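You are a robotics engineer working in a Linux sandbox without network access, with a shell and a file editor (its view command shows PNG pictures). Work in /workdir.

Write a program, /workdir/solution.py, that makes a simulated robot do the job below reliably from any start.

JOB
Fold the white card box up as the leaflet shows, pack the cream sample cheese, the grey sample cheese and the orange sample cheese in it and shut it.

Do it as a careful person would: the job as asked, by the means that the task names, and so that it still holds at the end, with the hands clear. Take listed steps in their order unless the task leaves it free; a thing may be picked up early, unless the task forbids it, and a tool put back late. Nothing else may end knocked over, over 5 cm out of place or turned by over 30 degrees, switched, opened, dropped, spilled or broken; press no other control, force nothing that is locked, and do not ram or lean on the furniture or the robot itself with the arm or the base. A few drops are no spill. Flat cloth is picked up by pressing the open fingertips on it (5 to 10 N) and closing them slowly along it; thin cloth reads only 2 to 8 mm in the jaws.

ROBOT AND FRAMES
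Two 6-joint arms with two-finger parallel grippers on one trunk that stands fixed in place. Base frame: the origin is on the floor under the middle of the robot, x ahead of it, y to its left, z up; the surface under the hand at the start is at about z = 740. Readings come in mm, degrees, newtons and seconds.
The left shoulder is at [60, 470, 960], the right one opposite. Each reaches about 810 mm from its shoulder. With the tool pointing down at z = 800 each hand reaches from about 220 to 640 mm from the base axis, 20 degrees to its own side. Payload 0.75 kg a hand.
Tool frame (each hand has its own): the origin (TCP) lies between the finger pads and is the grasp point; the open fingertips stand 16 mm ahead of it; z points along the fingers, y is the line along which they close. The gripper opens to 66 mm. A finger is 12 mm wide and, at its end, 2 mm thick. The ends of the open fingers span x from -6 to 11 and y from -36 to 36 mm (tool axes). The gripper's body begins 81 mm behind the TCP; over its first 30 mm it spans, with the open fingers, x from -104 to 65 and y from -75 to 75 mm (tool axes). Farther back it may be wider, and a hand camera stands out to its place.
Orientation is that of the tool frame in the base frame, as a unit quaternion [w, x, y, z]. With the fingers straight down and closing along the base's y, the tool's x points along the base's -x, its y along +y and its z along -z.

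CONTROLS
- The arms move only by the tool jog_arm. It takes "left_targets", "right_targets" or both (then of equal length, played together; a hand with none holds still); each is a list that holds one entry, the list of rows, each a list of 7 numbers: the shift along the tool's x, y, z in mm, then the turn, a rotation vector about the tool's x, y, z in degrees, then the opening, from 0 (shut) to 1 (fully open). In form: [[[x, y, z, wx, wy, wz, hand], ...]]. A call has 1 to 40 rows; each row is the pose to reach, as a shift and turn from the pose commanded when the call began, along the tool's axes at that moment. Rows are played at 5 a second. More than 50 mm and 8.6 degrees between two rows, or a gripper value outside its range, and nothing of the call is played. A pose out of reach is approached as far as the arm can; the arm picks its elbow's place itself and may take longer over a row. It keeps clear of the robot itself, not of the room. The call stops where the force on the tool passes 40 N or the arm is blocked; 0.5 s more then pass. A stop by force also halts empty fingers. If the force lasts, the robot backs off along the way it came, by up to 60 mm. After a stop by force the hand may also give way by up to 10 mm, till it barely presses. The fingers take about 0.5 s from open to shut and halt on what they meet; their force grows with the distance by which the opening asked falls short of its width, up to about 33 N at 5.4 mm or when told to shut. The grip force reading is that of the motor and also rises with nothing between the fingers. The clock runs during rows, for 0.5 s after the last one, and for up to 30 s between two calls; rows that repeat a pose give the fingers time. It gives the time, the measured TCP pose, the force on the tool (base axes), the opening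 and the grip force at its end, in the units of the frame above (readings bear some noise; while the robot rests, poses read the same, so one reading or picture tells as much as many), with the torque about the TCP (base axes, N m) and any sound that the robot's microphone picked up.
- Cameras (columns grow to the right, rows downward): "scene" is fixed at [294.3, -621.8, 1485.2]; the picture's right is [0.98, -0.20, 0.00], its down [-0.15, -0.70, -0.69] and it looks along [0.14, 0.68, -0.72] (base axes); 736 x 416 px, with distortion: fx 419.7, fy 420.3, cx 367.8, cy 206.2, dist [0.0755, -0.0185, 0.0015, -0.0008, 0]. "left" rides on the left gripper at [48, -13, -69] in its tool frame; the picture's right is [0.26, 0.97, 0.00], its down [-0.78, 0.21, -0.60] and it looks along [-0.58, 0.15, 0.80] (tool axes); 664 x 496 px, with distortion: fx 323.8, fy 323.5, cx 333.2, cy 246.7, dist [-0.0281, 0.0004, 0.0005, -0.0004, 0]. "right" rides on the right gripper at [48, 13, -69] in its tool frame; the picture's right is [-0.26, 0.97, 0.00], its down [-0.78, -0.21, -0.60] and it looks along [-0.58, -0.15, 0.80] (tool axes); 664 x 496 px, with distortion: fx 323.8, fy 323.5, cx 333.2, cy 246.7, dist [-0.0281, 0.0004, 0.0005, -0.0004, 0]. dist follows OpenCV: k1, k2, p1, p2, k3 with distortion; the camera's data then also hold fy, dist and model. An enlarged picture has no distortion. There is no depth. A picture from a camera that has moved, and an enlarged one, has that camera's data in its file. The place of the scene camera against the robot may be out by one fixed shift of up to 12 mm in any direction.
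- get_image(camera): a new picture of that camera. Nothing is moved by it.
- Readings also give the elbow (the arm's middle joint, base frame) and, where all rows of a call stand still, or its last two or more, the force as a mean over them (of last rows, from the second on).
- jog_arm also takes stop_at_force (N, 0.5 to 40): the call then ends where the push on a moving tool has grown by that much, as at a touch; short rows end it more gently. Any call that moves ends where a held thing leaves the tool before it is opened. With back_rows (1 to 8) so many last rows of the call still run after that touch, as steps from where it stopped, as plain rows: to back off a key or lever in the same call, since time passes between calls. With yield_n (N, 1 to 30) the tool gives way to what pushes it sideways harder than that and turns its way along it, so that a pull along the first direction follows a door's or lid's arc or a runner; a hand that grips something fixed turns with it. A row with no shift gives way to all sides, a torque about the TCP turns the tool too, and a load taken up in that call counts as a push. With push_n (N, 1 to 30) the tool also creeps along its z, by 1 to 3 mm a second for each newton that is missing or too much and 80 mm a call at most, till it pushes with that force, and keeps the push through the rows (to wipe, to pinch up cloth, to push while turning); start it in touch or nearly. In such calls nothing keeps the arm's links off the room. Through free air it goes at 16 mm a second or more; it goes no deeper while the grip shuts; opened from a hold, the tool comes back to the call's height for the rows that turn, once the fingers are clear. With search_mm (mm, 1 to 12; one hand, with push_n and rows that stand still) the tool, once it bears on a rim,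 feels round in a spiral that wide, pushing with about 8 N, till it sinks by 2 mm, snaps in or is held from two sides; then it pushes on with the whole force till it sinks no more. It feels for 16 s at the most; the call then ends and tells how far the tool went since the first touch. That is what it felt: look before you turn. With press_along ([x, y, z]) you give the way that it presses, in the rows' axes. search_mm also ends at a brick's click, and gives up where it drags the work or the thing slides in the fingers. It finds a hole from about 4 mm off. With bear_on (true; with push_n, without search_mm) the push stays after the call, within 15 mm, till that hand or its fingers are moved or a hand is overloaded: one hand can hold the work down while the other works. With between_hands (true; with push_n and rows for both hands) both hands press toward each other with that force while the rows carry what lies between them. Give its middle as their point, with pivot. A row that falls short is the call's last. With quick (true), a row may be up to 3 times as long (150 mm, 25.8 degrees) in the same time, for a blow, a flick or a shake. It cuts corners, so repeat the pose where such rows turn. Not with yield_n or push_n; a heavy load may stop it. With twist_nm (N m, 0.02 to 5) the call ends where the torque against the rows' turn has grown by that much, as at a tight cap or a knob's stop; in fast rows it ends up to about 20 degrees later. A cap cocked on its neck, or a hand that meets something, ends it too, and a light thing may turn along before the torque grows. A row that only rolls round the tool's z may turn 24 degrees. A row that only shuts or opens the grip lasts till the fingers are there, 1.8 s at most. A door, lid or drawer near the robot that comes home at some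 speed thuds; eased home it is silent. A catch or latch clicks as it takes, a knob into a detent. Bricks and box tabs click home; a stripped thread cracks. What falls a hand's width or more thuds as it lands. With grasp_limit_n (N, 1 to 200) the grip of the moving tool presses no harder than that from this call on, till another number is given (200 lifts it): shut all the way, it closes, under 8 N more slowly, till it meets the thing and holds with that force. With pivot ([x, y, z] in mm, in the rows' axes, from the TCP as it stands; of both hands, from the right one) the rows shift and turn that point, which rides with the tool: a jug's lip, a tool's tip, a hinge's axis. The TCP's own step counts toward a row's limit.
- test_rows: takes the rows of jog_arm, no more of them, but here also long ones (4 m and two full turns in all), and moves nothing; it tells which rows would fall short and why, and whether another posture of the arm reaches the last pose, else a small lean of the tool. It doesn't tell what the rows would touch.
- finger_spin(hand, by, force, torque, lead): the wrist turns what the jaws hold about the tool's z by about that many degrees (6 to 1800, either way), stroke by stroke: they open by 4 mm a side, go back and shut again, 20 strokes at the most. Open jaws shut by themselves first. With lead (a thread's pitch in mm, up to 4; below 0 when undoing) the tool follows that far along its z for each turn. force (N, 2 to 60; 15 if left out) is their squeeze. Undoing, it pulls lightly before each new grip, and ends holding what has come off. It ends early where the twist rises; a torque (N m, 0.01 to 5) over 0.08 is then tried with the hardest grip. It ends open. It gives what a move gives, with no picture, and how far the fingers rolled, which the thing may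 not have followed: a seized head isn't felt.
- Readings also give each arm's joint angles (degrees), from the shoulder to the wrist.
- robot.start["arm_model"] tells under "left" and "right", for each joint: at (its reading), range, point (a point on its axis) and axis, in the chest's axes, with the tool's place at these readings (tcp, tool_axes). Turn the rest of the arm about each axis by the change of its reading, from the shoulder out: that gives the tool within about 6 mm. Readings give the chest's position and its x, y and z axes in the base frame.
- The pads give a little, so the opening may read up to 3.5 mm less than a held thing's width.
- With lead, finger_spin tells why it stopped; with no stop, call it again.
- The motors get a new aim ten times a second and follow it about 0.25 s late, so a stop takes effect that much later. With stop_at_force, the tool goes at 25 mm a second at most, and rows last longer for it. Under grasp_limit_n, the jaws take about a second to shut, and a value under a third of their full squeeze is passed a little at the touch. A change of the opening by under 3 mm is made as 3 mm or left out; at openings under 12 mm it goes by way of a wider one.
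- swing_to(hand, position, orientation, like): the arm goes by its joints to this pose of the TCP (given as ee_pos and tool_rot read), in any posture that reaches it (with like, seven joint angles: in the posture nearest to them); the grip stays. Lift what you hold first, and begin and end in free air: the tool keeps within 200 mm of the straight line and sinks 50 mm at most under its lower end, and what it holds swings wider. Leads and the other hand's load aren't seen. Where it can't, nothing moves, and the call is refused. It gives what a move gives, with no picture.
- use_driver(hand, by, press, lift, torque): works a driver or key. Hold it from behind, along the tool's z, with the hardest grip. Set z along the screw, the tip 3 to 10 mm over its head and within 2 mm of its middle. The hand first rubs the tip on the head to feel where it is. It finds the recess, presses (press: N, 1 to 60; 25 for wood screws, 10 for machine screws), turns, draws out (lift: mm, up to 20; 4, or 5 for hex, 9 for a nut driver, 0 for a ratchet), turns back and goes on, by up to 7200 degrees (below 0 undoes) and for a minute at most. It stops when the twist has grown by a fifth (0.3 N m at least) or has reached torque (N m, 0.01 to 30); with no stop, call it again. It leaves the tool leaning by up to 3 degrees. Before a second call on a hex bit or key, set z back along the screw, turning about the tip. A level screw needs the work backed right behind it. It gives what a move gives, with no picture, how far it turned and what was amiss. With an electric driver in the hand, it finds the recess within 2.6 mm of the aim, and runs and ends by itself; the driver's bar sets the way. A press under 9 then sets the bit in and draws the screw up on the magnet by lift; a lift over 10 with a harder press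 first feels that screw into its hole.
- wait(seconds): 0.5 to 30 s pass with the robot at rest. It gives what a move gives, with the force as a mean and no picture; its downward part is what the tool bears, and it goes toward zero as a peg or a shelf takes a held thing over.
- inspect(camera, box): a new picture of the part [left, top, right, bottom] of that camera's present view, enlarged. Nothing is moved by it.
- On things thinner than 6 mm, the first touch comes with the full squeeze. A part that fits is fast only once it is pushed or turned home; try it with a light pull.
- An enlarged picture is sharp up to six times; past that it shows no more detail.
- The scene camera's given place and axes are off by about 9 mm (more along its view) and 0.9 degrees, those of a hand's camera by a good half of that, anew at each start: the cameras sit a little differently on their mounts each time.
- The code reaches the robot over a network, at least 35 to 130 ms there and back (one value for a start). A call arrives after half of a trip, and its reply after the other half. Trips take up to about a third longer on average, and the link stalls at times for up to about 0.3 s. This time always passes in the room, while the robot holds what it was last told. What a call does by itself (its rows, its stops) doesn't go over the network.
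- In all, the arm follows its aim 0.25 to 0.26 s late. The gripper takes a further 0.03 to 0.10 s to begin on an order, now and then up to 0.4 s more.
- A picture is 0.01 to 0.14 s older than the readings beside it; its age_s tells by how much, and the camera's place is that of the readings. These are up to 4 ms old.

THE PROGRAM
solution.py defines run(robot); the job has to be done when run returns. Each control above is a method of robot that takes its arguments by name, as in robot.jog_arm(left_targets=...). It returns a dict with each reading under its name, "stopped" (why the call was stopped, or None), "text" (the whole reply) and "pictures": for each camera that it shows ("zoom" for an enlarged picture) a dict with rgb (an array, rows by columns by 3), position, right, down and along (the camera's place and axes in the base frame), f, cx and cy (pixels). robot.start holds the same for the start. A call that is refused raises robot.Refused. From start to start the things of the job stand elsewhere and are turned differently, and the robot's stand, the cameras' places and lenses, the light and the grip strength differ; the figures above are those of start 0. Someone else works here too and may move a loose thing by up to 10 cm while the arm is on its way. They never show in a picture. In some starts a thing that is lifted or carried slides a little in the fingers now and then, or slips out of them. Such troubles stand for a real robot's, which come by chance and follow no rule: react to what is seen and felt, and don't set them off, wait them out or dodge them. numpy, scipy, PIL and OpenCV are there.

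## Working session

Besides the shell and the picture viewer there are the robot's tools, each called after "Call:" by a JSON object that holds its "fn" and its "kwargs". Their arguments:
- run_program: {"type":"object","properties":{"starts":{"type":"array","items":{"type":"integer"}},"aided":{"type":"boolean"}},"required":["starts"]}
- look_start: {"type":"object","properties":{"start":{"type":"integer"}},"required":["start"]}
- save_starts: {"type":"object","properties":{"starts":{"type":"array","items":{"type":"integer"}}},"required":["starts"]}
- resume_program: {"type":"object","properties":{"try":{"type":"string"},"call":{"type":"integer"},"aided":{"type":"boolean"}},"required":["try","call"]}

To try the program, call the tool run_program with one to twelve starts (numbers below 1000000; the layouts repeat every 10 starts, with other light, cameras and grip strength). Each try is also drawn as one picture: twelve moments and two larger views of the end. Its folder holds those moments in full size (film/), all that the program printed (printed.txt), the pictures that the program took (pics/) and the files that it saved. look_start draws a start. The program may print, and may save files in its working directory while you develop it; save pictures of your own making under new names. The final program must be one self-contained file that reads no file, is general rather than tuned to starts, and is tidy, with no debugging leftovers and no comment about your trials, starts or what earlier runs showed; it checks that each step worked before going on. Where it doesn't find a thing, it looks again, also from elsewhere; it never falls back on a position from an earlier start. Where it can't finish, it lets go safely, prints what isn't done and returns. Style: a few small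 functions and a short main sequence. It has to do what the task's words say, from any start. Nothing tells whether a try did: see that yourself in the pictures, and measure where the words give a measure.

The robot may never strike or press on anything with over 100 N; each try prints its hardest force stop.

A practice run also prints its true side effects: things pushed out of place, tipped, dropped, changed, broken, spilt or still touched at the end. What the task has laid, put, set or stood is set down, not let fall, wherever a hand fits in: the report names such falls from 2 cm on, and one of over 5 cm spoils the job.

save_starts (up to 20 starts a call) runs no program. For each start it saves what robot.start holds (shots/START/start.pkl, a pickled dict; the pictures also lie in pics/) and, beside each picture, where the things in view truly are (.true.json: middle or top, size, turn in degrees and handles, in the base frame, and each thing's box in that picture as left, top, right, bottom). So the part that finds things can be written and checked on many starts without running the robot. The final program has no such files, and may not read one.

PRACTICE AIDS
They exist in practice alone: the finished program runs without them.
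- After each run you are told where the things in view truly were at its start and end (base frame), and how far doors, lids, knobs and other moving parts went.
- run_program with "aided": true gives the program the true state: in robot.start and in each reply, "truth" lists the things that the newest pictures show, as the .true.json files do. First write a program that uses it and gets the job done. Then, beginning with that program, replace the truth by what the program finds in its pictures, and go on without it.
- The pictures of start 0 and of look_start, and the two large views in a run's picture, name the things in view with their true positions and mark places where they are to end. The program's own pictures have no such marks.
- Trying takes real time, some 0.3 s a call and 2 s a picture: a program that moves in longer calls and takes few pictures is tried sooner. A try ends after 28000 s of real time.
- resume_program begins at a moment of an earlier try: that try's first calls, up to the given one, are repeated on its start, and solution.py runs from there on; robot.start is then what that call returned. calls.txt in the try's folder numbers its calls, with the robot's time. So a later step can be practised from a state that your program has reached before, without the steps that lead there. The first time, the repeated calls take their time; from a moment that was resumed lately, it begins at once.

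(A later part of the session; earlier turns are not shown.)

Call:
{"fn": "run_program", "kwargs": {"starts": [0], "aided": true}}

```text
start 0: the program ran to its end; ended at 1 s after 11 calls; force stops 0; side effects: none; picture: runs/002_start0/film.png
truly, at the start (base frame, mm): white card box middle [449.0, 17.0, 741.0], turned 172.0 degrees; cream sample cheese middle [337.0, 265.0, 759.0], turned 144.0 degrees; white card box inside top [448.0, 15.0, 743.0], turned 172.0 degrees; grey sample cheese middle [674.0, 209.0, 758.0], turned 148.0 degrees; orange sample cheese middle [491.0, 255.0, 757.0], turned -140.0 degrees; white card box right back ear middle [334.0, -74.0, 741.0], turned to 0.0 degrees (shut 90.0, open 0.0); white card box back wall middle [434.0, -89.0, 741.0], turned to -0.0 degrees (shut 90.0, open 0.0); white card box right side middle [348.0, 31.0, 741.0], turned to -0.0 degrees (shut 90.0, open 0.0); white card box right lid wing middle [330.0, -179.0, 741.0], turned to 0.0 degrees (shut 90.0, open 0.0); white card box lid middle [420.0, -189.0, 741.0], turned to 0.0 degrees (shut 90.0, open 0.0); white card box left back ear middle [534.0, -102.0, 741.0], turned to 0.0 degrees (shut 90.0, open 0.0); white card box inner wall middle [471.0, 177.0, 741.0], turned to 0.0 degrees (shut 90.0, open 0.0); white card box right front ear middle [363.0, 137.0, 741.0], turned to -0.0 degrees (shut 90.0, open 0.0); white card box left lid wing middle [510.0, -204.0, 741.0], turned to 0.0 degrees (shut 90.0, open 0.0); white card box wall top middle [467.0, 149.0, 741.0], turned to -0.0 degrees (shut 90.0, open 0.0); white card box left side middle [549.0, 3.0, 741.0], turned to -0.0 degrees (shut 90.0, open 0.0)
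truly, at the end (base frame, mm): white card box middle [449.0, 17.0, 741.0], turned 172.0 degrees; cream sample cheese middle [337.0, 265.0, 759.0], turned 144.0 degrees; white card box inside top [448.0, 15.0, 743.0], turned 172.0 degrees; grey sample cheese middle [674.0, 209.0, 758.0], turned 148.0 degrees; orange sample cheese middle [491.0, 255.0, 757.0], turned -140.0 degrees; white card box right back ear middle [334.0, -74.0, 741.0], turned to 0.0 degrees (shut 90.0, open 0.0); white card box back wall middle [434.0, -89.0, 741.0], turned to -0.0 degrees (shut 90.0, open 0.0); white card box right side middle [348.0, 31.0, 741.0], turned to -0.0 degrees (shut 90.0, open 0.0); white card box right lid wing middle [330.0, -179.0, 741.0], turned to 0.0 degrees (shut 90.0, open 0.0); white card box lid middle [420.0, -189.0, 741.0], turned to 0.0 degrees (shut 90.0, open 0.0); white card box left back ear middle [534.0, -102.0, 741.0], turned to 0.0 degrees (shut 90.0, open 0.0); white card box inner wall middle [471.0, 177.0, 741.0], turned to 0.0 degrees (shut 90.0, open 0.0); white card box right front ear middle [363.0, 137.0, 741.0], turned to -0.0 degrees (shut 90.0, open 0.0); white card box left lid wing middle [510.0, -204.0, 741.0], turned to 0.0 degrees (shut 90.0, open 0.0); white card box wall top middle [467.0, 149.0, 741.0], turned to -0.0 degrees (shut 90.0, open 0.0); white card box left side middle [549.0, 3.0, 741.0], turned to -0.0 degrees (shut 90.0, open 0.0)
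truly, parts that move: white card box right back ear turns from 90 (shut) to 0 (open) degrees: 0 at the start, 0 to 0 on the way, 0 at the end; white card box back wall turns from 90 (shut) to 0 (open) degrees: -0 at the start, -0 to -0 on the way, -0 at the end; white card box right side turns from 90 (shut) to 0 (open) degrees: -0 at the start, -0 to -0 on the way, -0 at the end; white card box right lid wing turns from 90 (shut) to 0 (open) degrees: 0 at the start, 0 to 0 on the way, 0 at the end; white card box lid turns from 90 (shut) to 0 (open) degrees: 0 at the start, 0 to 0 on the way, 0 at the end; white card box left back ear turns from 90 (shut) to 0 (open) degrees: 0 at the start, 0 to 0 on the way, 0 at the end; white card box inner wall turns from 90 (shut) to 0 (open) degrees: 0 at the start, 0 to 0 on the way, 0 at the end; white card box right front ear turns from 90 (shut) to 0 (open) degrees: -0 at the start, -0 to -0 on the way, -0 at the end
48.0, 'tilt': 0, 'foot_top_z': [740.0, 776.0]}, {'name': 'orange sample cheese', 'centre': [491.0, 255.0, 757.0], 'size': [52.0, 52.0, 34.0], 'yaw': -140.0, 'tilt': 0, 'foot_top_z': [740.0, 774.0]}, {'name': 'white card box right back ear', 'centre': [334.0, -74.0, 741.0], 'handles': [[335.0, -96.0, 741.0]], 'moves': 'turns', 'axis': [-0.99, 0.14, 0.0], 'pivot': [337.0, -47.0, 741.0], 'now': 0.0, 'shut_open': [90.0, 0.0]}, {'name': 'white card box back wall', 'centre': [434.0, -89.0, 741.0], 'moves': 'turns', 'axis': [-0.99, 0.14, 0.0], 'pivot': [437.0, -64.0, 741.0], 'now': -0.0, 'shut_open': [90.0, 0.0]}, {'name': 'white card box right side', 'centre': [348.0, 31.0, 741.0], 'moves': 'turns', 'axis': [0.14, 0.99, 0.0], 'pivot': [373.0, 27.0, 741.0], 'now': -0.0, 'shut_open': [90.0, 0.0]}, {'name': 'white card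 box right lid wing', 'centre': [330.0, -179.0, 741.0], 'handles': [[314.0, -189.0, 741.0]], 'moves': 'turns', 'axis': [0.14, 0.99, 0.0], 'pivot': [349.0, -179.0, 741.0], 'now': 0.0, 'shut_open': [90.0, 0.0]}, {'name': 'white card box lid', 'centre': [420.0, -189.0, 741.0], 'moves': 'turns', 'axis': [-0.99, 0.14, 0.0], 'pivot': [431.0, -113.0, 741.0], 'now': 0.0, 'shut_open': [90.0, 0.0]}, {'name': 'white card box left back ear', 'centre': [534.0, -102.0, 741.0], 'handles': [[521.0, -122.0, 741.0]], 'moves': 'turns', 'axis': [-0.99, 0.14, 0.0], 'pivot': [539.0, -75.0, 741.0], 'now': 0.0, 'shut_open': [90.0, 0.0]}, {'name': 'white card box inner wall', 'centre': [471.0, 177.0, 741.0], 'handles': [[473.0, 193.0, 741.0]], 'moves': 'turns', 'axis': [0.99, -0.14, 0.0], 'pivot': [468.0, 153.0, 741.0], 'now': 0.0, 'shut_open': [90.0, 0.0]}, {'name': 'white card box right front ear', 'centre': [363.0, 137.0, 741.0], 'handles': [[371.0, 159.0, 741.0]], 'moves': 'turns', 'axis': [0.99, -0.14, 0.0], 'pivot': [359.0, 108.0, 741.0], 'now': -0.0, 'shut_open': [90.0, 0.0]}, {'name': 'white card box left lid wing', 'centre': [510.0, -204.0, 741.0], 'handles': [[522.0, -218.0, 741.0]], 'moves': 'turns', 'axis': [-0.14, -0.99, 0.0], 'pivot': [491.0, -199.0, 741.0], 'now': 0.0, 'shut_open': [90.0, 0.0]}, {'name': 'white card box wall top', 'centre': [467.0, 149.0, 741.0], 'moves': 'turns', 'axis': [0.99, -0.14, 0.0], 'pivot': [467.0, 146.0, 741.0], 'now': -0.0, 'shut_open': [90.0, 0.0]}, {'name': 'white card box left side', 'centre': [549.0, 3.0, 741.0], 'moves': 'turns', 'axis': [-0.14, -0.99, 0.0], 'pivot': [524.0, 6.0, 741.0], 'now': -0.0, 'shut_open': [90.0, 0.0]}]
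```

```bash
cd /workdir; ls -R runs | head -70; cat runs/002_start0/calls.txt; head -c 2500 runs/002_start0/printed.txt
```

```text
runs:
002_start0

runs/002_start0:
calls.txt
film
film.png
pics
printed.txt
solution.py

runs/002_start0/film:
00_0s.png
01_0s.png
02_0s.png
03_0s.png
04_0s.png
05_0s.png
06_1s.png
07_1s.png
08_1s.png
09_1s.png
10_1s.png
11_1s.png

runs/002_start0/pics:
000_left.json
000_left.png
000_right.json
000_right.png
000_scene.json
000_scene.png
001_zoom.json
001_zoom.png
002_zoom.json
002_zoom.png
003_zoom.json
003_zoom.png
004_zoom.json
004_zoom.png
005_zoom.json
005_zoom.png
006_zoom.json
006_zoom.png
007_zoom.json
007_zoom.png
008_zoom.json
008_zoom.png
009_zoom.json
009_zoom.png
010_zoom.json
010_zoom.png
011_zoom.json
011_zoom.png
1 0.1 s inspect
2 0.2 s inspect
3 0.3 s inspect
4 0.4 s inspect
5 0.6 s inspect
6 0.7 s inspect
7 0.8 s inspect
8 0.9 s inspect
9 1.0 s inspect
10 1.1 s inspect
11 1.2 s inspect
{'stopped': None, 'text': '1.70 times; it has an f, cx and cy of its own', '1.70 times; it has an f, cx and cy of its own': '', 'truth': [{'name': 'white card box', 'centre': [449.0, 17.0, 741.0], 'size': [153.0, 163.0, 3.0], 'yaw': 172.0, 'tilt': 0, 'foot_top_z': [740.0, 743.0]}, {'name': 'cream sample cheese', 'centre': [337.0, 265.0, 759.0], 'size': [52.0, 52.0, 38.0], 'yaw': 144.0, 'tilt': 0, 'foot_top_z': [740.0, 778.0]}, {'name': 'white card box inside', 'top': [448.0, 15.0, 743.0], 'size': [126.0, 126.0], 'yaw': 172.0}, {'name': 'grey sample cheese', 'centre': [674.0, 209.0, 758.0], 'size': [52.0, 52.0, 36.0], 'yaw': 148.0, 'tilt': 0, 'foot_top_z': [740.0, 776.0]}, {'name': 'orange sample cheese', 'centre': [491.0, 255.0, 757.0], 'size': [52.0, 52.0, 34.0], 'yaw': -140.0, 'tilt': 0, 'foot_top_z': [740.0, 774.0]}, {'name': 'white card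 box right back ear', 'centre': [334.0, -74.0, 741.0], 'handles': [[335.0, -96.0, 741.0]], 'moves': 'turns', 'axis': [-0.99, 0.14, 0.0], 'pivot': [337.0, -47.0, 741.0], 'now': 0.0, 'shut_open': [90.0, 0.0]}, {'name': 'white card box back wall', 'centre': [434.0, -89.0, 741.0], 'moves': 'turns', 'axis': [-0.99, 0.14, 0.0], 'pivot': [437.0, -64.0, 741.0], 'now': -0.0, 'shut_open': [90.0, 0.0]}, {'name': 'white card box right side', 'centre': [348.0, 31.0, 741.0], 'moves': 'turns', 'axis': [0.14, 0.99, 0.0], 'pivot': [373.0, 27.0, 741.0], 'now': -0.0, 'shut_open': [90.0, 0.0]}, {'name': 'white card box right lid wing', 'centre': [330.0, -179.0, 741.0], 'handles': [[314.0, -189.0, 741.0]], 'moves': 'turns', 'axis': [0.14, 0.99, 0.0], 'pivot': [349.0, -179.0, 741.0], 'now': 0.0, 'shut_open': [90.0, 0.0]}, {'name': 'white card box lid', 'centre': [420.0, -189.0, 741.0], 'moves': 'turns', 'axis': [-0.99, 0.14, 0.0], 'pivot': [431.0, -113.0, 741.0], 'now': 0.0, 'shut_open': [90.0, 0.0]}, {'name': 'white card box left back ear', 'centre': [534.0, -102.0, 741.0], 'handles': [[521.0, -122.0, 741.0]], 'moves': 'turns', 'axis': [-0.99, 0.14, 0.0], 'pivot': [539.0, -75.0, 741.0], 'now': 0.0, 'shut_open': [90.0, 0.0]}, {'name': 'white card box inner wall', 'centre': [471.0, 177.0, 741.0], 'handles': [[473.0, 193.0, 741.0]], 'moves': 'turns', 'axis': [0.99, -0.14, 0.0], 'pivot': [468.0, 153.0, 741.0], 'now': 0.0, 'shut_open': [90.0, 0.0]}, {'name': 'white card box right front ear', 'centre': [363.0, 137.0, 741.0], 'handles': [[371.0, 159.0, 741.0]], 'moves': 'turns', 'axis': [0.99, -0.14, 0.0], 'pivot': [359.0, 108.0, 741.0], 'now': -0.
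```

View /workdir/runs/002_start0/film.png

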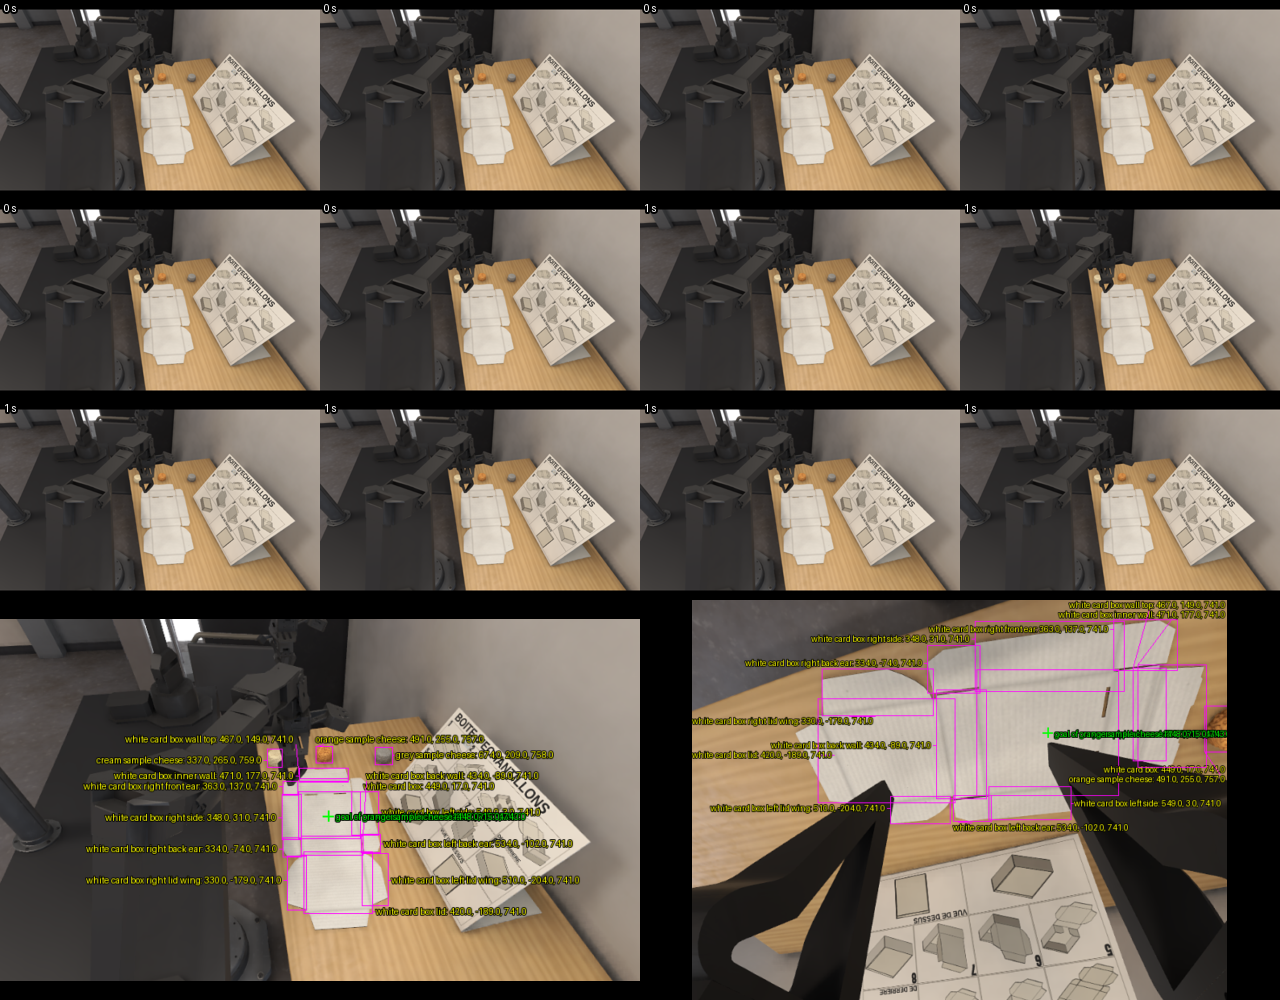

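View /workdir/runs/002_start0/pics/001_zoom.png

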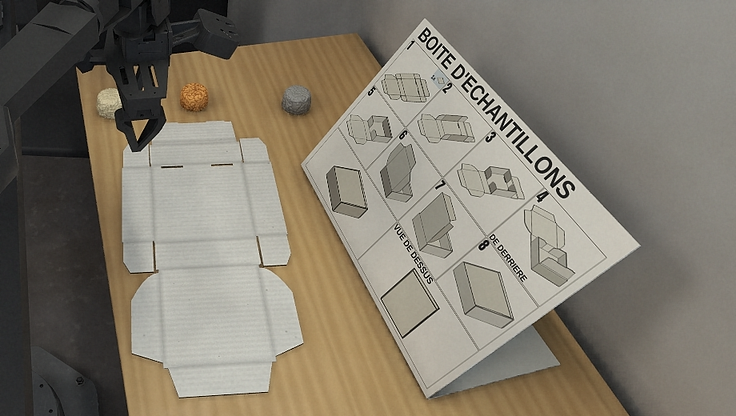

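```bash
cd /workdir; python3 -c "
import cv2,numpy as np
ims=[cv2.imread(f'runs/002_start0/pics/{i:03d}_zoom.png') for i in range(1,12)]
print([im.shape for im in ims])
ims=[cv2.resize(im,(600,600)) for im in ims[1:7]]
cv2.imwrite('v/a.png',np.vstack([np.hstack(ims[i:i+3]) for i in range(0,6,3)]))
"; cat runs/002_start0/pics/002_zoom.json
```

```text
[(416, 736, 3), (416, 736, 3), (416, 736, 3), (416, 736, 3), (416, 736, 3), (416, 736, 3), (416, 736, 3), (416, 736, 3), (498, 664, 3), (498, 664, 3), (498, 664, 3)]
{"position": [294.3, -621.8, 1485.2], "right": [0.979, -0.2036, 0.0], "down": [-0.1465, -0.7045, -0.6945], "along": [0.1414, 0.6799, -0.7195], "f": 1761.0, "cx": -303.7, "cy": 400.2, "age_s": 0.125}
```

View /workdir/v/a.png

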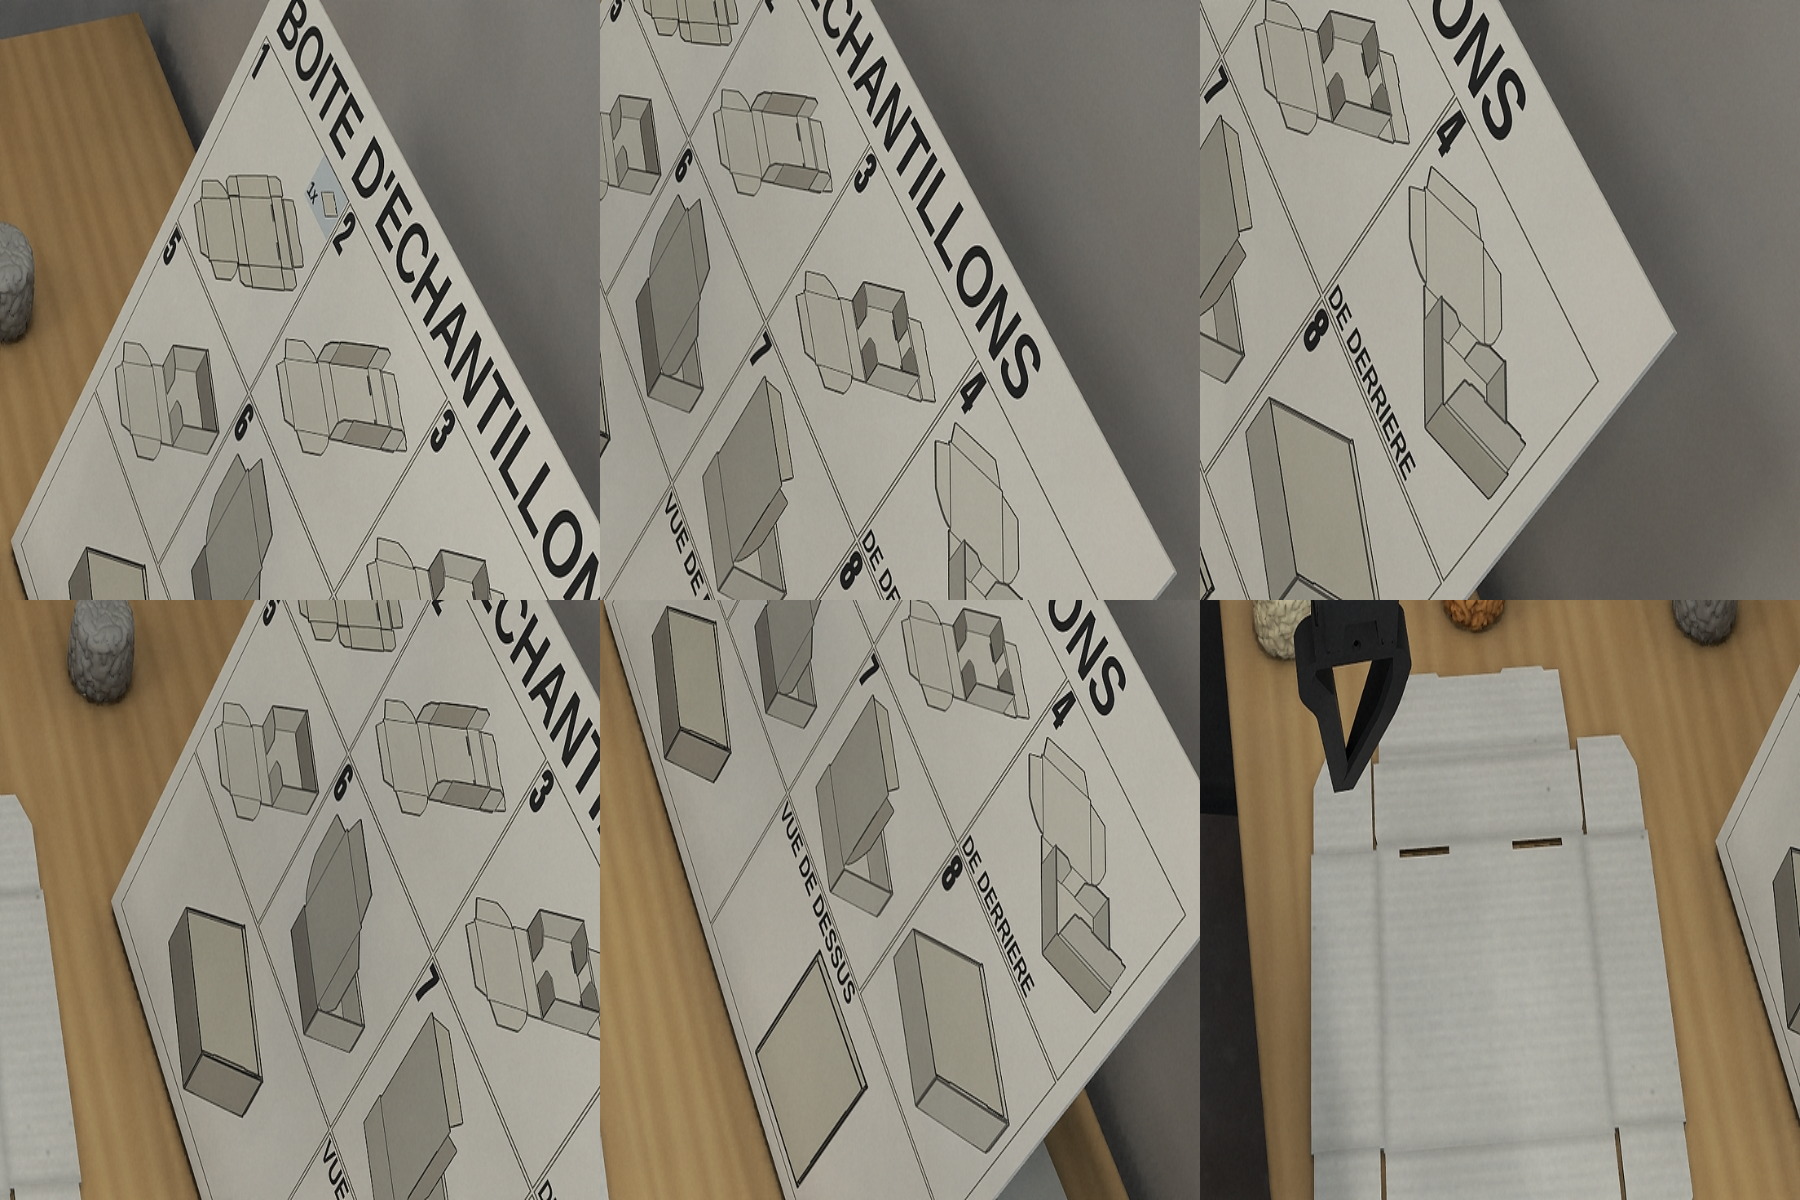

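```bash
cd /workdir; cat > /workdir/solution.py <<'E'
import numpy as np, cv2, time, pickle
def run(robot):
    t0=time.time()
    rows=[[i*4,-i*10,-i*3,0,0,0,1] for i in range(1,11)]
    rows2=[[i*10,-i*25,-i*3,0,0,0,1] for i in range(1,11)]
    r=robot.jog_arm(right_targets=[rows2])
    print(time.time()-t0, r['text'], r.keys(), list(r.get('pictures',{}).keys()), [t['name'] for t in r.get('truth',[])])
    t0=time.time()
    r=robot.wait(seconds=0.5)
    print(time.time()-t0, r['text'], r.keys(), [t['name'] for t in r.get('truth',[])])
    t0=time.time()
    r=robot.get_image(camera='scene')
    print(time.time()-t0, r['text'], r.keys(), [t['name'] for t in r.get('truth',[])])
    for x in (440,560):
        for y in range(100,360,65):
            t0=time.time()
            r=robot.inspect(camera='scene',box=[x,y,x+124,y+70])
            print(time.time()-t0)
    for y in range(165,360,60):
        r=robot.inspect(camera='scene',box=[318,y,318+132,y+74])
    r=robot.swing_to(hand='left',position=[400,150,960],orientation=[0,0,1,0])
    print(r['text'])
    r=robot.get_image(camera='left')
    print([m for m in dir(robot) if m[0]!='_'])
    T={}
    for c in ('left','right','scene'):
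        for t in robot.get_image(camera=c)['truth']: T[t['name']]=t
    pickle.dump(T,open('T.pkl','wb'))
E
```

```text
(no output)
```

Call:
{"fn": "run_program", "kwargs": {"starts": [0], "aided": true}}

```text
start 0: the program crashed; ended at 5 s after 15 calls; force stops 0; side effects: none; picture: runs/003_start0/film.png
truly, at the start (base frame, mm): white card box middle [449.0, 17.0, 741.0], turned 172.0 degrees; cream sample cheese middle [337.0, 265.0, 759.0], turned 144.0 degrees; white card box inside top [448.0, 15.0, 743.0], turned 172.0 degrees; grey sample cheese middle [674.0, 209.0, 758.0], turned 148.0 degrees; orange sample cheese middle [491.0, 255.0, 757.0], turned -140.0 degrees; white card box right back ear middle [334.0, -74.0, 741.0], turned to 0.0 degrees (shut 90.0, open 0.0); white card box back wall middle [434.0, -89.0, 741.0], turned to -0.0 degrees (shut 90.0, open 0.0); white card box right side middle [348.0, 31.0, 741.0], turned to -0.0 degrees (shut 90.0, open 0.0); white card box right lid wing middle [330.0, -179.0, 741.0], turned to 0.0 degrees (shut 90.0, open 0.0); white card box lid middle [420.0, -189.0, 741.0], turned to 0.0 degrees (shut 90.0, open 0.0); white card box left back ear middle [534.0, -102.0, 741.0], turned to 0.0 degrees (shut 90.0, open 0.0); white card box inner wall middle [471.0, 177.0, 741.0], turned to 0.0 degrees (shut 90.0, open 0.0); white card box right front ear middle [363.0, 137.0, 741.0], turned to -0.0 degrees (shut 90.0, open 0.0); white card box left lid wing middle [510.0, -204.0, 741.0], turned to 0.0 degrees (shut 90.0, open 0.0); white card box wall top middle [467.0, 149.0, 741.0], turned to -0.0 degrees (shut 90.0, open 0.0); white card box left side middle [549.0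, 3.0, 741.0], turned to -0.0 degrees (shut 90.0, open 0.0)
truly, at the end (base frame, mm): white card box middle [449.0, 17.0, 741.0], turned 172.0 degrees; cream sample cheese middle [337.0, 265.0, 759.0], turned 144.0 degrees; white card box inside top [448.0, 15.0, 743.0], turned 172.0 degrees; grey sample cheese middle [674.0, 209.0, 758.0], turned 148.0 degrees; orange sample cheese middle [491.0, 255.0, 757.0], turned -140.0 degrees; white card box inner wall middle [471.0, 177.0, 741.0], turned to 0.0 degrees (shut 90.0, open 0.0); white card box right front ear middle [363.0, 137.0, 741.0], turned to -0.0 degrees (shut 90.0, open 0.0); white card box right lid wing middle [330.0, -179.0, 741.0], turned to 0.0 degrees (shut 90.0, open 0.0); white card box wall top middle [467.0, 149.0, 741.0], turned to -0.0 degrees (shut 90.0, open 0.0); white card box lid flap middle [407.0, -284.0, 741.0], turned to 0.0 degrees (shut 90.0, open 0.0); white card box front wall middle [463.0, 122.0, 741.0], turned to -0.0 degrees (shut 90.0, open 0.0); white card box lid middle [420.0, -189.0, 741.0], turned to 0.0 degrees (shut 90.0, open 0.0); white card box left front ear middle [564.0, 109.0, 741.0], turned to -0.0 degrees (shut 90.0, open 0.0); white card box right back ear middle [334.0, -74.0, 741.0], turned to 0.0 degrees (shut 90.0, open 0.0); white card box right side middle [348.0, 31.0, 741.0], turned to -0.0 degrees (shut 90.0, open 0.0); white card box left lid wing middle [510.0, -204.0, 741.0], turned to 0.0 degrees (shut 90.0, open 0.0)
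truly, parts that move: white card box right back ear turns from 90 (shut) to 0 (open) degrees: 0 at the start, 0 to 0 on the way, 0 at the end; white card box back wall turns from 90 (shut) to 0 (open) degrees: -0 at the start, -0 to -0 on the way, -0 at the end; white card box right side turns from 90 (shut) to 0 (open) degrees: -0 at the start, -0 to -0 on the way, -0 at the end; white card box right lid wing turns from 90 (shut) to 0 (open) degrees: 0 at the start, 0 to 0 on the way, 0 at the end; white card box lid turns from 90 (shut) to 0 (open) degrees: 0 at the start, 0 to 0 on the way, 0 at the end; white card box left back ear turns from 90 (shut) to 0 (open) degrees: 0 at the start, 0 to 0 on the way, 0 at the end; white card box inner wall turns from 90 (shut) to 0 (open) degrees: 0 at the start, 0 to 0 on the way, 0 at the end; white card box right front ear turns from 90 (shut) to 0 (open) degrees: -0 at the start, -0 to -0 on the way, -0 at the end
1.0, -0.003]
right_ft_force: [4.5, 5.5, 3.0]
right_mean force: [5.25, 5.79, 3.3]
right_ft_torque: [0.01, -0.13, -0.16]
right_gripper_width: 66.0
right_finger_force: 0.1
right_joint angles: [38.6, -22.2, 0.0, 117.6, 0.1, 85.2, 38.1]
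right_elbow: [15.1, -506.1, 1260.1]
chest position: [0.1, -0.0, 960.0]
chest axes: [[1.0, 0.0, 0.0], [0.0, 1.0, 0.0], [0.0, 0.0, 1.0]] dict_keys(['stopped', 'text', 't', 'left_ee_pos', 'left_tool_rot', 'left_ft_force', 'left_mean force', 'left_ft_torque', 'left_gripper_width', 'left_finger_force', 'left_joint angles', 'left_elbow', 'right_ee_pos', 'right_tool_rot', 'right_ft_force', 'right_mean force', 'right_ft_torque', 'right_gripper_width', 'right_finger_force', 'right_joint angles', 'right_elbow', 'chest position', 'chest axes', 'truth', 'pictures']) ['white card box', 'cream sample cheese', 'white card box inside', 'grey sample cheese', 'orange sample cheese', 'white card box inner wall', 'white card box right front ear', 'white card box right lid wing', 'white card box wall top', 'white card box lid flap', 'white card box front wall', 'white card box lid', 'white card box left front ear', 'white card box right back ear', 'white card box right side', 'white card box left lid wing']
1.4279279708862305 taken dict_keys(['stopped', 'text', 'taken', 'truth', 'pictures']) ['white card box', 'cream sample cheese', 'white card box inside', 'grey sample cheese', 'orange sample cheese', 'white card box inner wall', 'white card box right front ear', 'white card box right lid wing', 'white card box wall top', 'white card box lid flap', 'white card box front wall', 'white card box lid', 'white card box left front ear', 'white card box right back ear', 'white card box right side', 'white card box left lid wing']
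0.9877417087554932
1.2422642707824707
0.9793353080749512
1.1699748039245605
0.8605291843414307
0.9607665538787842
0.8783891201019287
0.9894483089447021
Traceback (most recent call last):
  File "solution.py", line 20, in run
    r=robot.inspect(camera='scene',box=[318,y,318+132,y+74])
Refused: 419 is not a number from 0 to 416
```

```bash
cd /workdir; head -n 22 runs/003_start0/printed.txt | cut -c1-900; ls runs/003_start0/pics | tr '\n' ' '
cat > cam.py <<'E'
import numpy as np, cv2, json
def load(path):
    p=json.load(open(path+'.json'))
    for k in ('position','right','down','along'): p[k]=np.array(p[k],float)
    p['rgb']=cv2.imread(path+'.png')[:,:,::-1].copy()
    return p
def project(p,X):
    X=np.asarray(X,float)-p['position']
    z=X@p['along']; x=X@p['right']/z; y=X@p['down']/z
    if 'dist' in p and p['dist'] is not None:
        k1,k2,p1,p2,k3=p['dist']; r=x*x+y*y; s=1+k1*r+k2*r*r+k3*r**3
        x,y=x*s+2*p1*x*y+p2*(r+2*x*x),y*s+p1*(r+2*y*y)+2*p2*x*y
    return np.stack([p['cx']+p['f']*x,p['cy']+p.get('fy',p['f'])*y],-1)
E
python3 -c "
from cam import *
import glob
ps=[load(f[:-5]) for f in sorted(glob.glob('runs/003_start0/pics/*zoom.json'))]
p0=load('runs/003_start0/pics/000_scene')
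# leaflet corners in scene picture
c=np.array([[527,102],[678,256],[533,358],[444,201]],np.float32)
cu=cv2.undistortPoints(c[:,None],np.array([[p0['f'],0,p0['cx']],[0,p0['fy'],p0['cy']],[0,0,1]]),np.array(p0['dist']))[:,0]
W,H=1700,1300
Hm=cv2.getPerspectiveTransform(np.array([[0,0],[W,0],[W,H],[0,H]],np.float32),cu.astype(np.float32))
out=np.zeros((H,W,3),np.uint8)
for p in ps[:8]:
  K=np.array([[p['f'],0,p['cx']],[0,p['f'],p['cy']],[0,0,1]])
  w=cv2.warpPerspective(p['rgb'],K@Hm,(W,H),flags=cv2.WARP_INVERSE_MAP|cv2.INTER_CUBIC)
  m=cv2.erode(cv2.warpPerspective(np.ones(p['rgb'].shape[:2],np.uint8),K@Hm,(W,H),flags=cv2.WARP_INVERSE_MAP),np.ones((5,5)))>0
  out[m]=w[m]
cv2.imwrite('v/leaflet.png',out[:,:,::-1])
"
```

```text
1.965425729751587 t: 2.6
left_ee_pos: [384.7, 310.0, 1024.1]
left_tool_rot: [-0.01, 0.001, 1.0, 0.003]
left_ft_force: [-3.1, 0.3, -0.8]
left_ft_torque: [-0.02, -0.07, 0.09]
left_gripper_width: 66.0
left_finger_force: 0.2
left_joint angles: [26.2, 1.6, 0.0, 94.9, 0.1, 84.6, 26.0]
left_elbow: [120.9, 440.0, 1257.9]
right_ee_pos: [246.9, -320.2, 1032.7]
right_tool_rot: [-0.004, -0.003, 1.0, -0.002]
right_ft_force: [4.9, 6.1, 3.0]
right_ft_torque: [0.04, -0.14, -0.13]
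right_gripper_width: 66.0
right_finger_force: 0.0
right_joint angles: [38.7, -22.1, 0.0, 117.4, 0.1, 85.2, 38.2]
right_elbow: [15.1, -506.1, 1260.1]
right joints allow a turn about the tool's z of: [130.0, -210.0]
chest position: [0.1, -0.0, 960.0]
chest axes: [[1.0, 0.0, 0.0], [0.0, 1.0, 0.0], [0.0, 0.0, 1.0]] dict_keys(['stopped', 'text', 't', 'left_ee_pos', 'left_tool_rot', 'left_ft_force', 'left_ft_torque', 'left_gripper_width', 'left_finger_force', 'left_joint angles', 'left_elbow', 'right_ee_pos', 'right_tool_rot', 'right_ft_force', 'right_ft_torque', 'right_gripper_width', 'right_finger_force', 'right_joint angles', 'right_elbow', "right joints allow a turn about the tool's z of", 'chest position', 'chest axes', 'truth', 'pictures']) [] ['white card box', 'cream sample cheese', 'white card box inside', 'grey sample cheese', 'orange sample cheese', 'white card box inner wall', 'white card box right front ear', 'white card box right lid wing', 'white card box wall top', 'white card box lid flap', 'white card box front wall', 'white card box lid', 'white card box left front ear', 'white card box right back ear', 'white card box
0.761214017868042 t: 3.7
left_ee_pos: [384.8, 310.0, 1024.2]
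000_left.json 000_left.png 000_right.json 000_right.png 000_scene.json 000_scene.png 003_scene.json 003_scene.png 004_zoom.json 004_zoom.png 005_zoom.json 005_zoom.png 006_zoom.json 006_zoom.png 007_zoom.json 007_zoom.png 008_zoom.json 008_zoom.png 009_zoom.json 009_zoom.png 010_zoom.json 010_zoom.png 011_zoom.json 011_zoom.png 012_zoom.json 012_zoom.png 013_zoom.json 013_zoom.png 014_zoom.json 014_zoom.png 
```

View /workdir/v/leaflet.png

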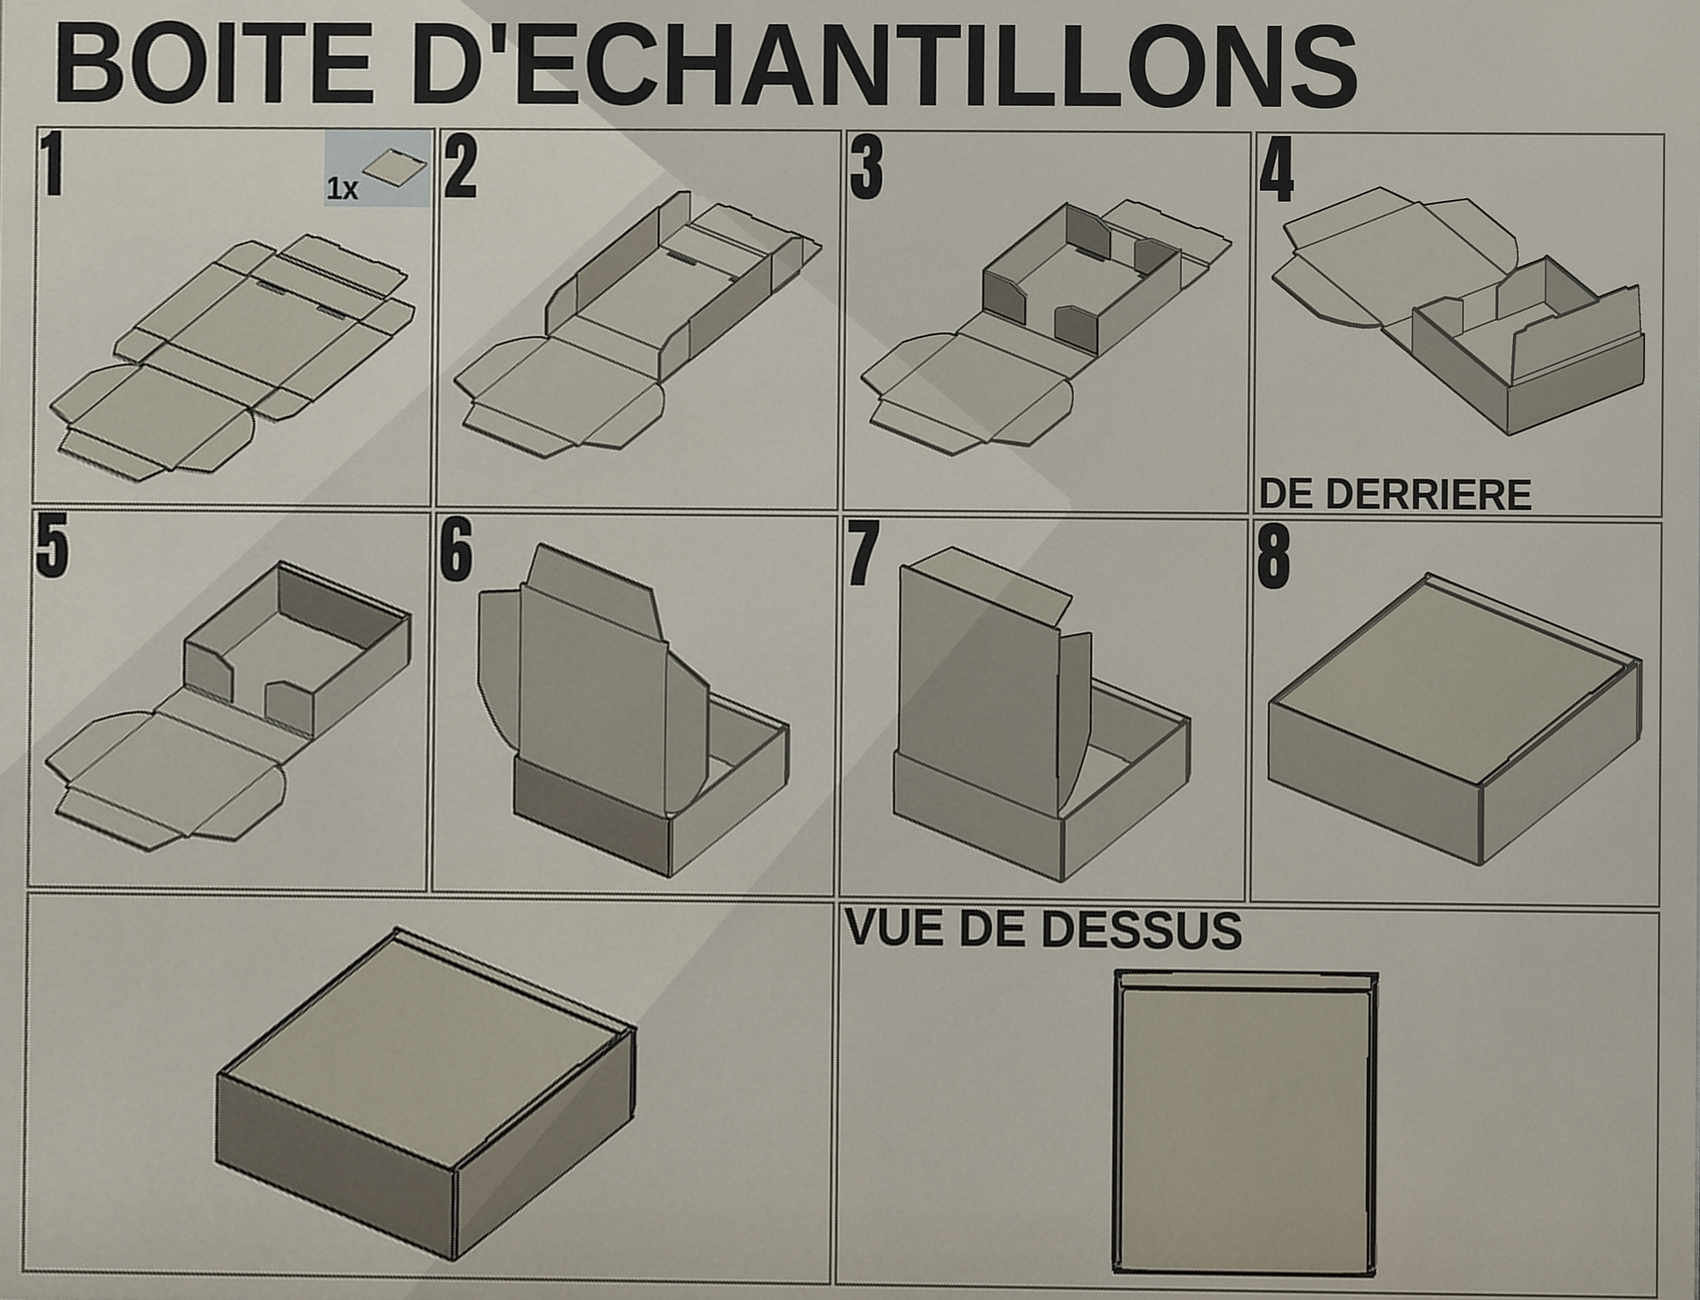

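```bash
cd /workdir; python3 -c "
import json,numpy as np,collections
acc=collections.defaultdict(list)
for s in range(20):
  T={}
  for c in ['scene','right','left']:
    for e in json.load(open(f'shots/{s}/pics/000_{c}.true.json'))['things']: T[e['name']]=e
  b=T['white card box']
  # refine yaw from the long axis
  a=np.radians(b['yaw']-180)
  if 'white card box lid' in T and 'white card box inner wall' in T:
    d=np.array(T['white card box inner wall']['centre'])-np.array(T['white card box lid']['centre']); a=np.arctan2(-d[0],d[1])
  R=np.array([[np.cos(a),-np.sin(a),0],[np.sin(a),np.cos(a),0],[0,0,1]])
  for n,e in T.items():
    if 'box' in n:
      for k in ('centre','pivot','top'):
        if k in e: acc[n[15:],k].append((np.array(e[k])-b['centre'])@R)
      if 'handles' in e: acc[n[15:],'handle'].append((np.array(e['handles'][0])-b['centre'])@R)
for k in sorted(acc): print(k,np.mean(acc[k],0).round(1),len(acc[k]))
"
python3 -c "
from cam import *
import glob
ps=[load(f[:-5]) for f in sorted(glob.glob('runs/003_start0/pics/*zoom.json'))][8:]
print(len(ps))
"

```

```text
('', 'centre') [0. 0. 0.] 20
('back wall', 'centre') [  -0.  -106.4    0. ] 20
('back wall', 'pivot') [  0.1 -81.6   0. ] 20
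('front wall', 'centre') [1.000e-01 1.064e+02 0.000e+00] 19
('front wall', 'pivot') [ 0.1 81.6  0. ] 19
('inner wall', 'centre') [1.000e-01 1.616e+02 0.000e+00] 20
('inner wall', 'handle') [1.000e-01 1.776e+02 0.000e+00] 20
('inner wall', 'pivot') [  0.  137.5   0. ] 20
('inside', 'top') [ 0.1 -1.6  2. ] 20
('left back ear', 'centre') [ 101.  -105.9    0. ] 13
('left back ear', 'handle') [  91.1 -126.8    0. ] 13
('left back ear', 'pivot') [101.9 -78.1   0. ] 13
('left front ear', 'centre') [101.2 107.7   0. ] 10
('left front ear', 'handle') [ 91.1 130.2   0. ] 10
('left front ear', 'pivot') [101.8  78.    0. ] 10
('left lid wing', 'centre') [  90.9 -210.5    0. ] 1
('left lid wing', 'handle') [ 104.7 -222.7    0. ] 1
('left lid wing', 'pivot') [  71.4 -208.1    0. ] 1
('left side', 'centre') [1.013e+02 1.000e-01 0.000e+00] 17
('left side', 'pivot') [76.5  0.2  0. ] 17
('lid', 'centre') [ 1.000e-01 -2.074e+02  0.000e+00] 20
('lid', 'pivot') [   0.2 -130.6    0. ] 20
('lid flap', 'centre') [ 1.000e-01 -3.036e+02  0.000e+00] 2
('lid flap', 'handle') [ 2.000e-01 -3.168e+02  0.000e+00] 2
('lid flap', 'pivot') [   0.4 -283.6    0. ] 2
('right back ear', 'centre') [-100.9 -105.6    0. ] 20
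('right back ear', 'handle') [ -96.9 -126.7    0. ] 20
('right back ear', 'pivot') [-101.7  -78.4    0. ] 20
('right front ear', 'centre') [-101.   107.5    0. ] 20
('right front ear', 'handle') [-96.7 130.3   0. ] 20
('right front ear', 'pivot') [-101.6   78.2    0. ] 20
('right lid wing', 'centre') [ -90.5 -210.4    0. ] 18
('right lid wing', 'handle') [-104.8 -221.9    0. ] 18
('right lid wing', 'pivot') [ -71.9 -207.3    0. ] 18
('right side', 'centre') [-101.3   -0.     0. ] 20
('right side', 'pivot') [-76.4  -0.    0. ] 20
('wall top', 'centre') [ -0.  134.1   0. ] 20
('wall top', 'pivot') [  0.  130.5   0. ] 20
3
```

```bash
cd /workdir; mkdir -p dev; cat > dev/lib0.py <<'E'
import numpy as np, cv2, time, pickle
from scipy.spatial.transform import Rotation as Rot, Slerp
np.set_printoptions(precision=1, suppress=True, linewidth=200)
def q2R(q): return Rot.from_quat([q[1],q[2],q[3],q[0]]).as_matrix()
def R2q(R):
    q=Rot.from_matrix(R).as_quat(); return [float(q[3]),float(q[0]),float(q[1]),float(q[2])]
def rot(ax,deg):
    ax={'x':[1,0,0],'y':[0,1,0],'z':[0,0,1]}[ax] if isinstance(ax,str) else ax
    ax=np.array(ax,float); return Rot.from_rotvec(ax/np.linalg.norm(ax)*np.radians(deg)).as_matrix()
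DOWN=np.diag([-1.,1,-1])
class Bot:
    def __init__(s,robot):
        s.r=robot; s.last=robot.start
        s.cmd={h:(np.array(s.last[h+'_ee_pos'],float),q2R(s.last[h+'_tool_rot']),s.last[h+'_gripper_width']/66) for h in ('left','right')}
    def pose(s,h): return np.array(s.last[h+'_ee_pos'],float),q2R(s.last[h+'_tool_rot'])
    def path(s,h,wps,step=40,turn=8):
        p0,R0,g0=s.cmd[h]; out=[]
        for w in wps:
            p,R,g=w[:3]
            p=p0 if p is None else np.array(p,float); R=R0 if R is None else R; g=g0 if g is None else g
            rv=Rot.from_matrix(R0.T@R).as_rotvec()
            n=max(1,int(np.ceil(max(np.linalg.norm(p-p0)/step,np.degrees(np.linalg.norm(rv))/turn))))
            for i in range(1,n+1):
                a=i/n; out.append((p0+a*(p-p0),R0@Rot.from_rotvec(a*rv).as_matrix(),g0+a*(g-g0)))
            p0,R0,g0=p,R,g
        return out
    def play(s,paths,**kw):
        n=max(len(v) for v in paths.values())
        paths={h:v+[v[-1]]*(n-len(v)) for h,v in paths.items()}
        for i in range(0,n,40):
            a={}
            for h,v in paths.items():
                p0,R0,_=s.cmd[h]
                a[h+'_targets']=[[[*map(float,R0.T@(p-p0)),*map(float,np.degrees(Rot.from_matrix(R0.T@R).as_rotvec())),float(np.clip(g,0,1))] for p,R,g in v[i:i+40]]]
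            s.last=s.r.jog_arm(**a,**kw)
            for h,v in paths.items(): s.cmd[h]=v[i:i+40][-1]
            if s.last['stopped']:
                print('STOP',s.last['stopped'])
                for h in paths: s.cmd[h]=(*s.pose(h),s.cmd[h][2])
                break
        return s.last
    def go(s,h,*wps,step=40,turn=8,**kw):
        return s.play({h:s.path(h,wps,step,turn)},**kw)
    def show(s,h,tag=''):
        p,R=s.pose(h); pc,Rc,_=s.cmd[h]
        print(tag,h,'t',s.last['t'],'p',p,'err',p-pc,'rerr',np.degrees(Rot.from_matrix(R@Rc.T).as_rotvec()),'F',np.array(s.last[h+'_ft_force']),'w',s.last[h+'_gripper_width'])
    def angles(s,r=None):
        r=r or s.last
        return {t['name'][15:]:t['now'] for t in r['truth'] if 'now' in t and abs(t['now'])>0.5}
    def box(s):
        t=[t for t in s.last['truth'] if t['name']=='white card box'][0]
        return np.array(t['centre']),t['yaw'],t['tilt']
E
cat > dev/e1.py <<'E'
def run(robot):
    b=Bot(robot)
    b.play({'right':b.path('right',[([250,-400,1030],DOWN,1)]),'left':b.path('left',[([300,480,1030],DOWN,1)])})
    b.show('left');b.show('right')
    for y in (160,205,250,295):
        for x in (315,345):
            robot.inspect(camera='scene',box=[x,y,x+110,y+62+ (8 if y==295 else 0)])
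    log=[]
    def shot(h):
        r=robot.get_image(camera=h); log.append((h,b.last,b.cmd[h],r['pictures'][h])); b.show(h)
    c=np.array([449,17,741.])
    for h,sg in (('left',1),('right',-1)):
        for p,R in [([400,0,950],DOWN),([420,100*sg,900],DOWN),([420,100*sg,850],DOWN@rot('y',20)),([450,0,950],DOWN@rot('y',35)),([450,50*sg,900],rot('z',-90*sg)@DOWN),([450,50*sg,900],rot('z',-90*sg)@DOWN@rot('y',-30)),([400,0,950],DOWN)]:
            b.go(h,(p,R,1)); shot(h)
        b.go(h,(None,None,0),(None,None,0),(None,None,0)); shot(h)
        robot.inspect(camera='scene',box=[250,60,500,260])
        b.go(h,([300,450*sg,1030],DOWN,1))
    pickle.dump(log,open('log.pkl','wb'))
E
cat dev/lib0.py dev/e1.py > solution.py
```

```text
(no output)
```

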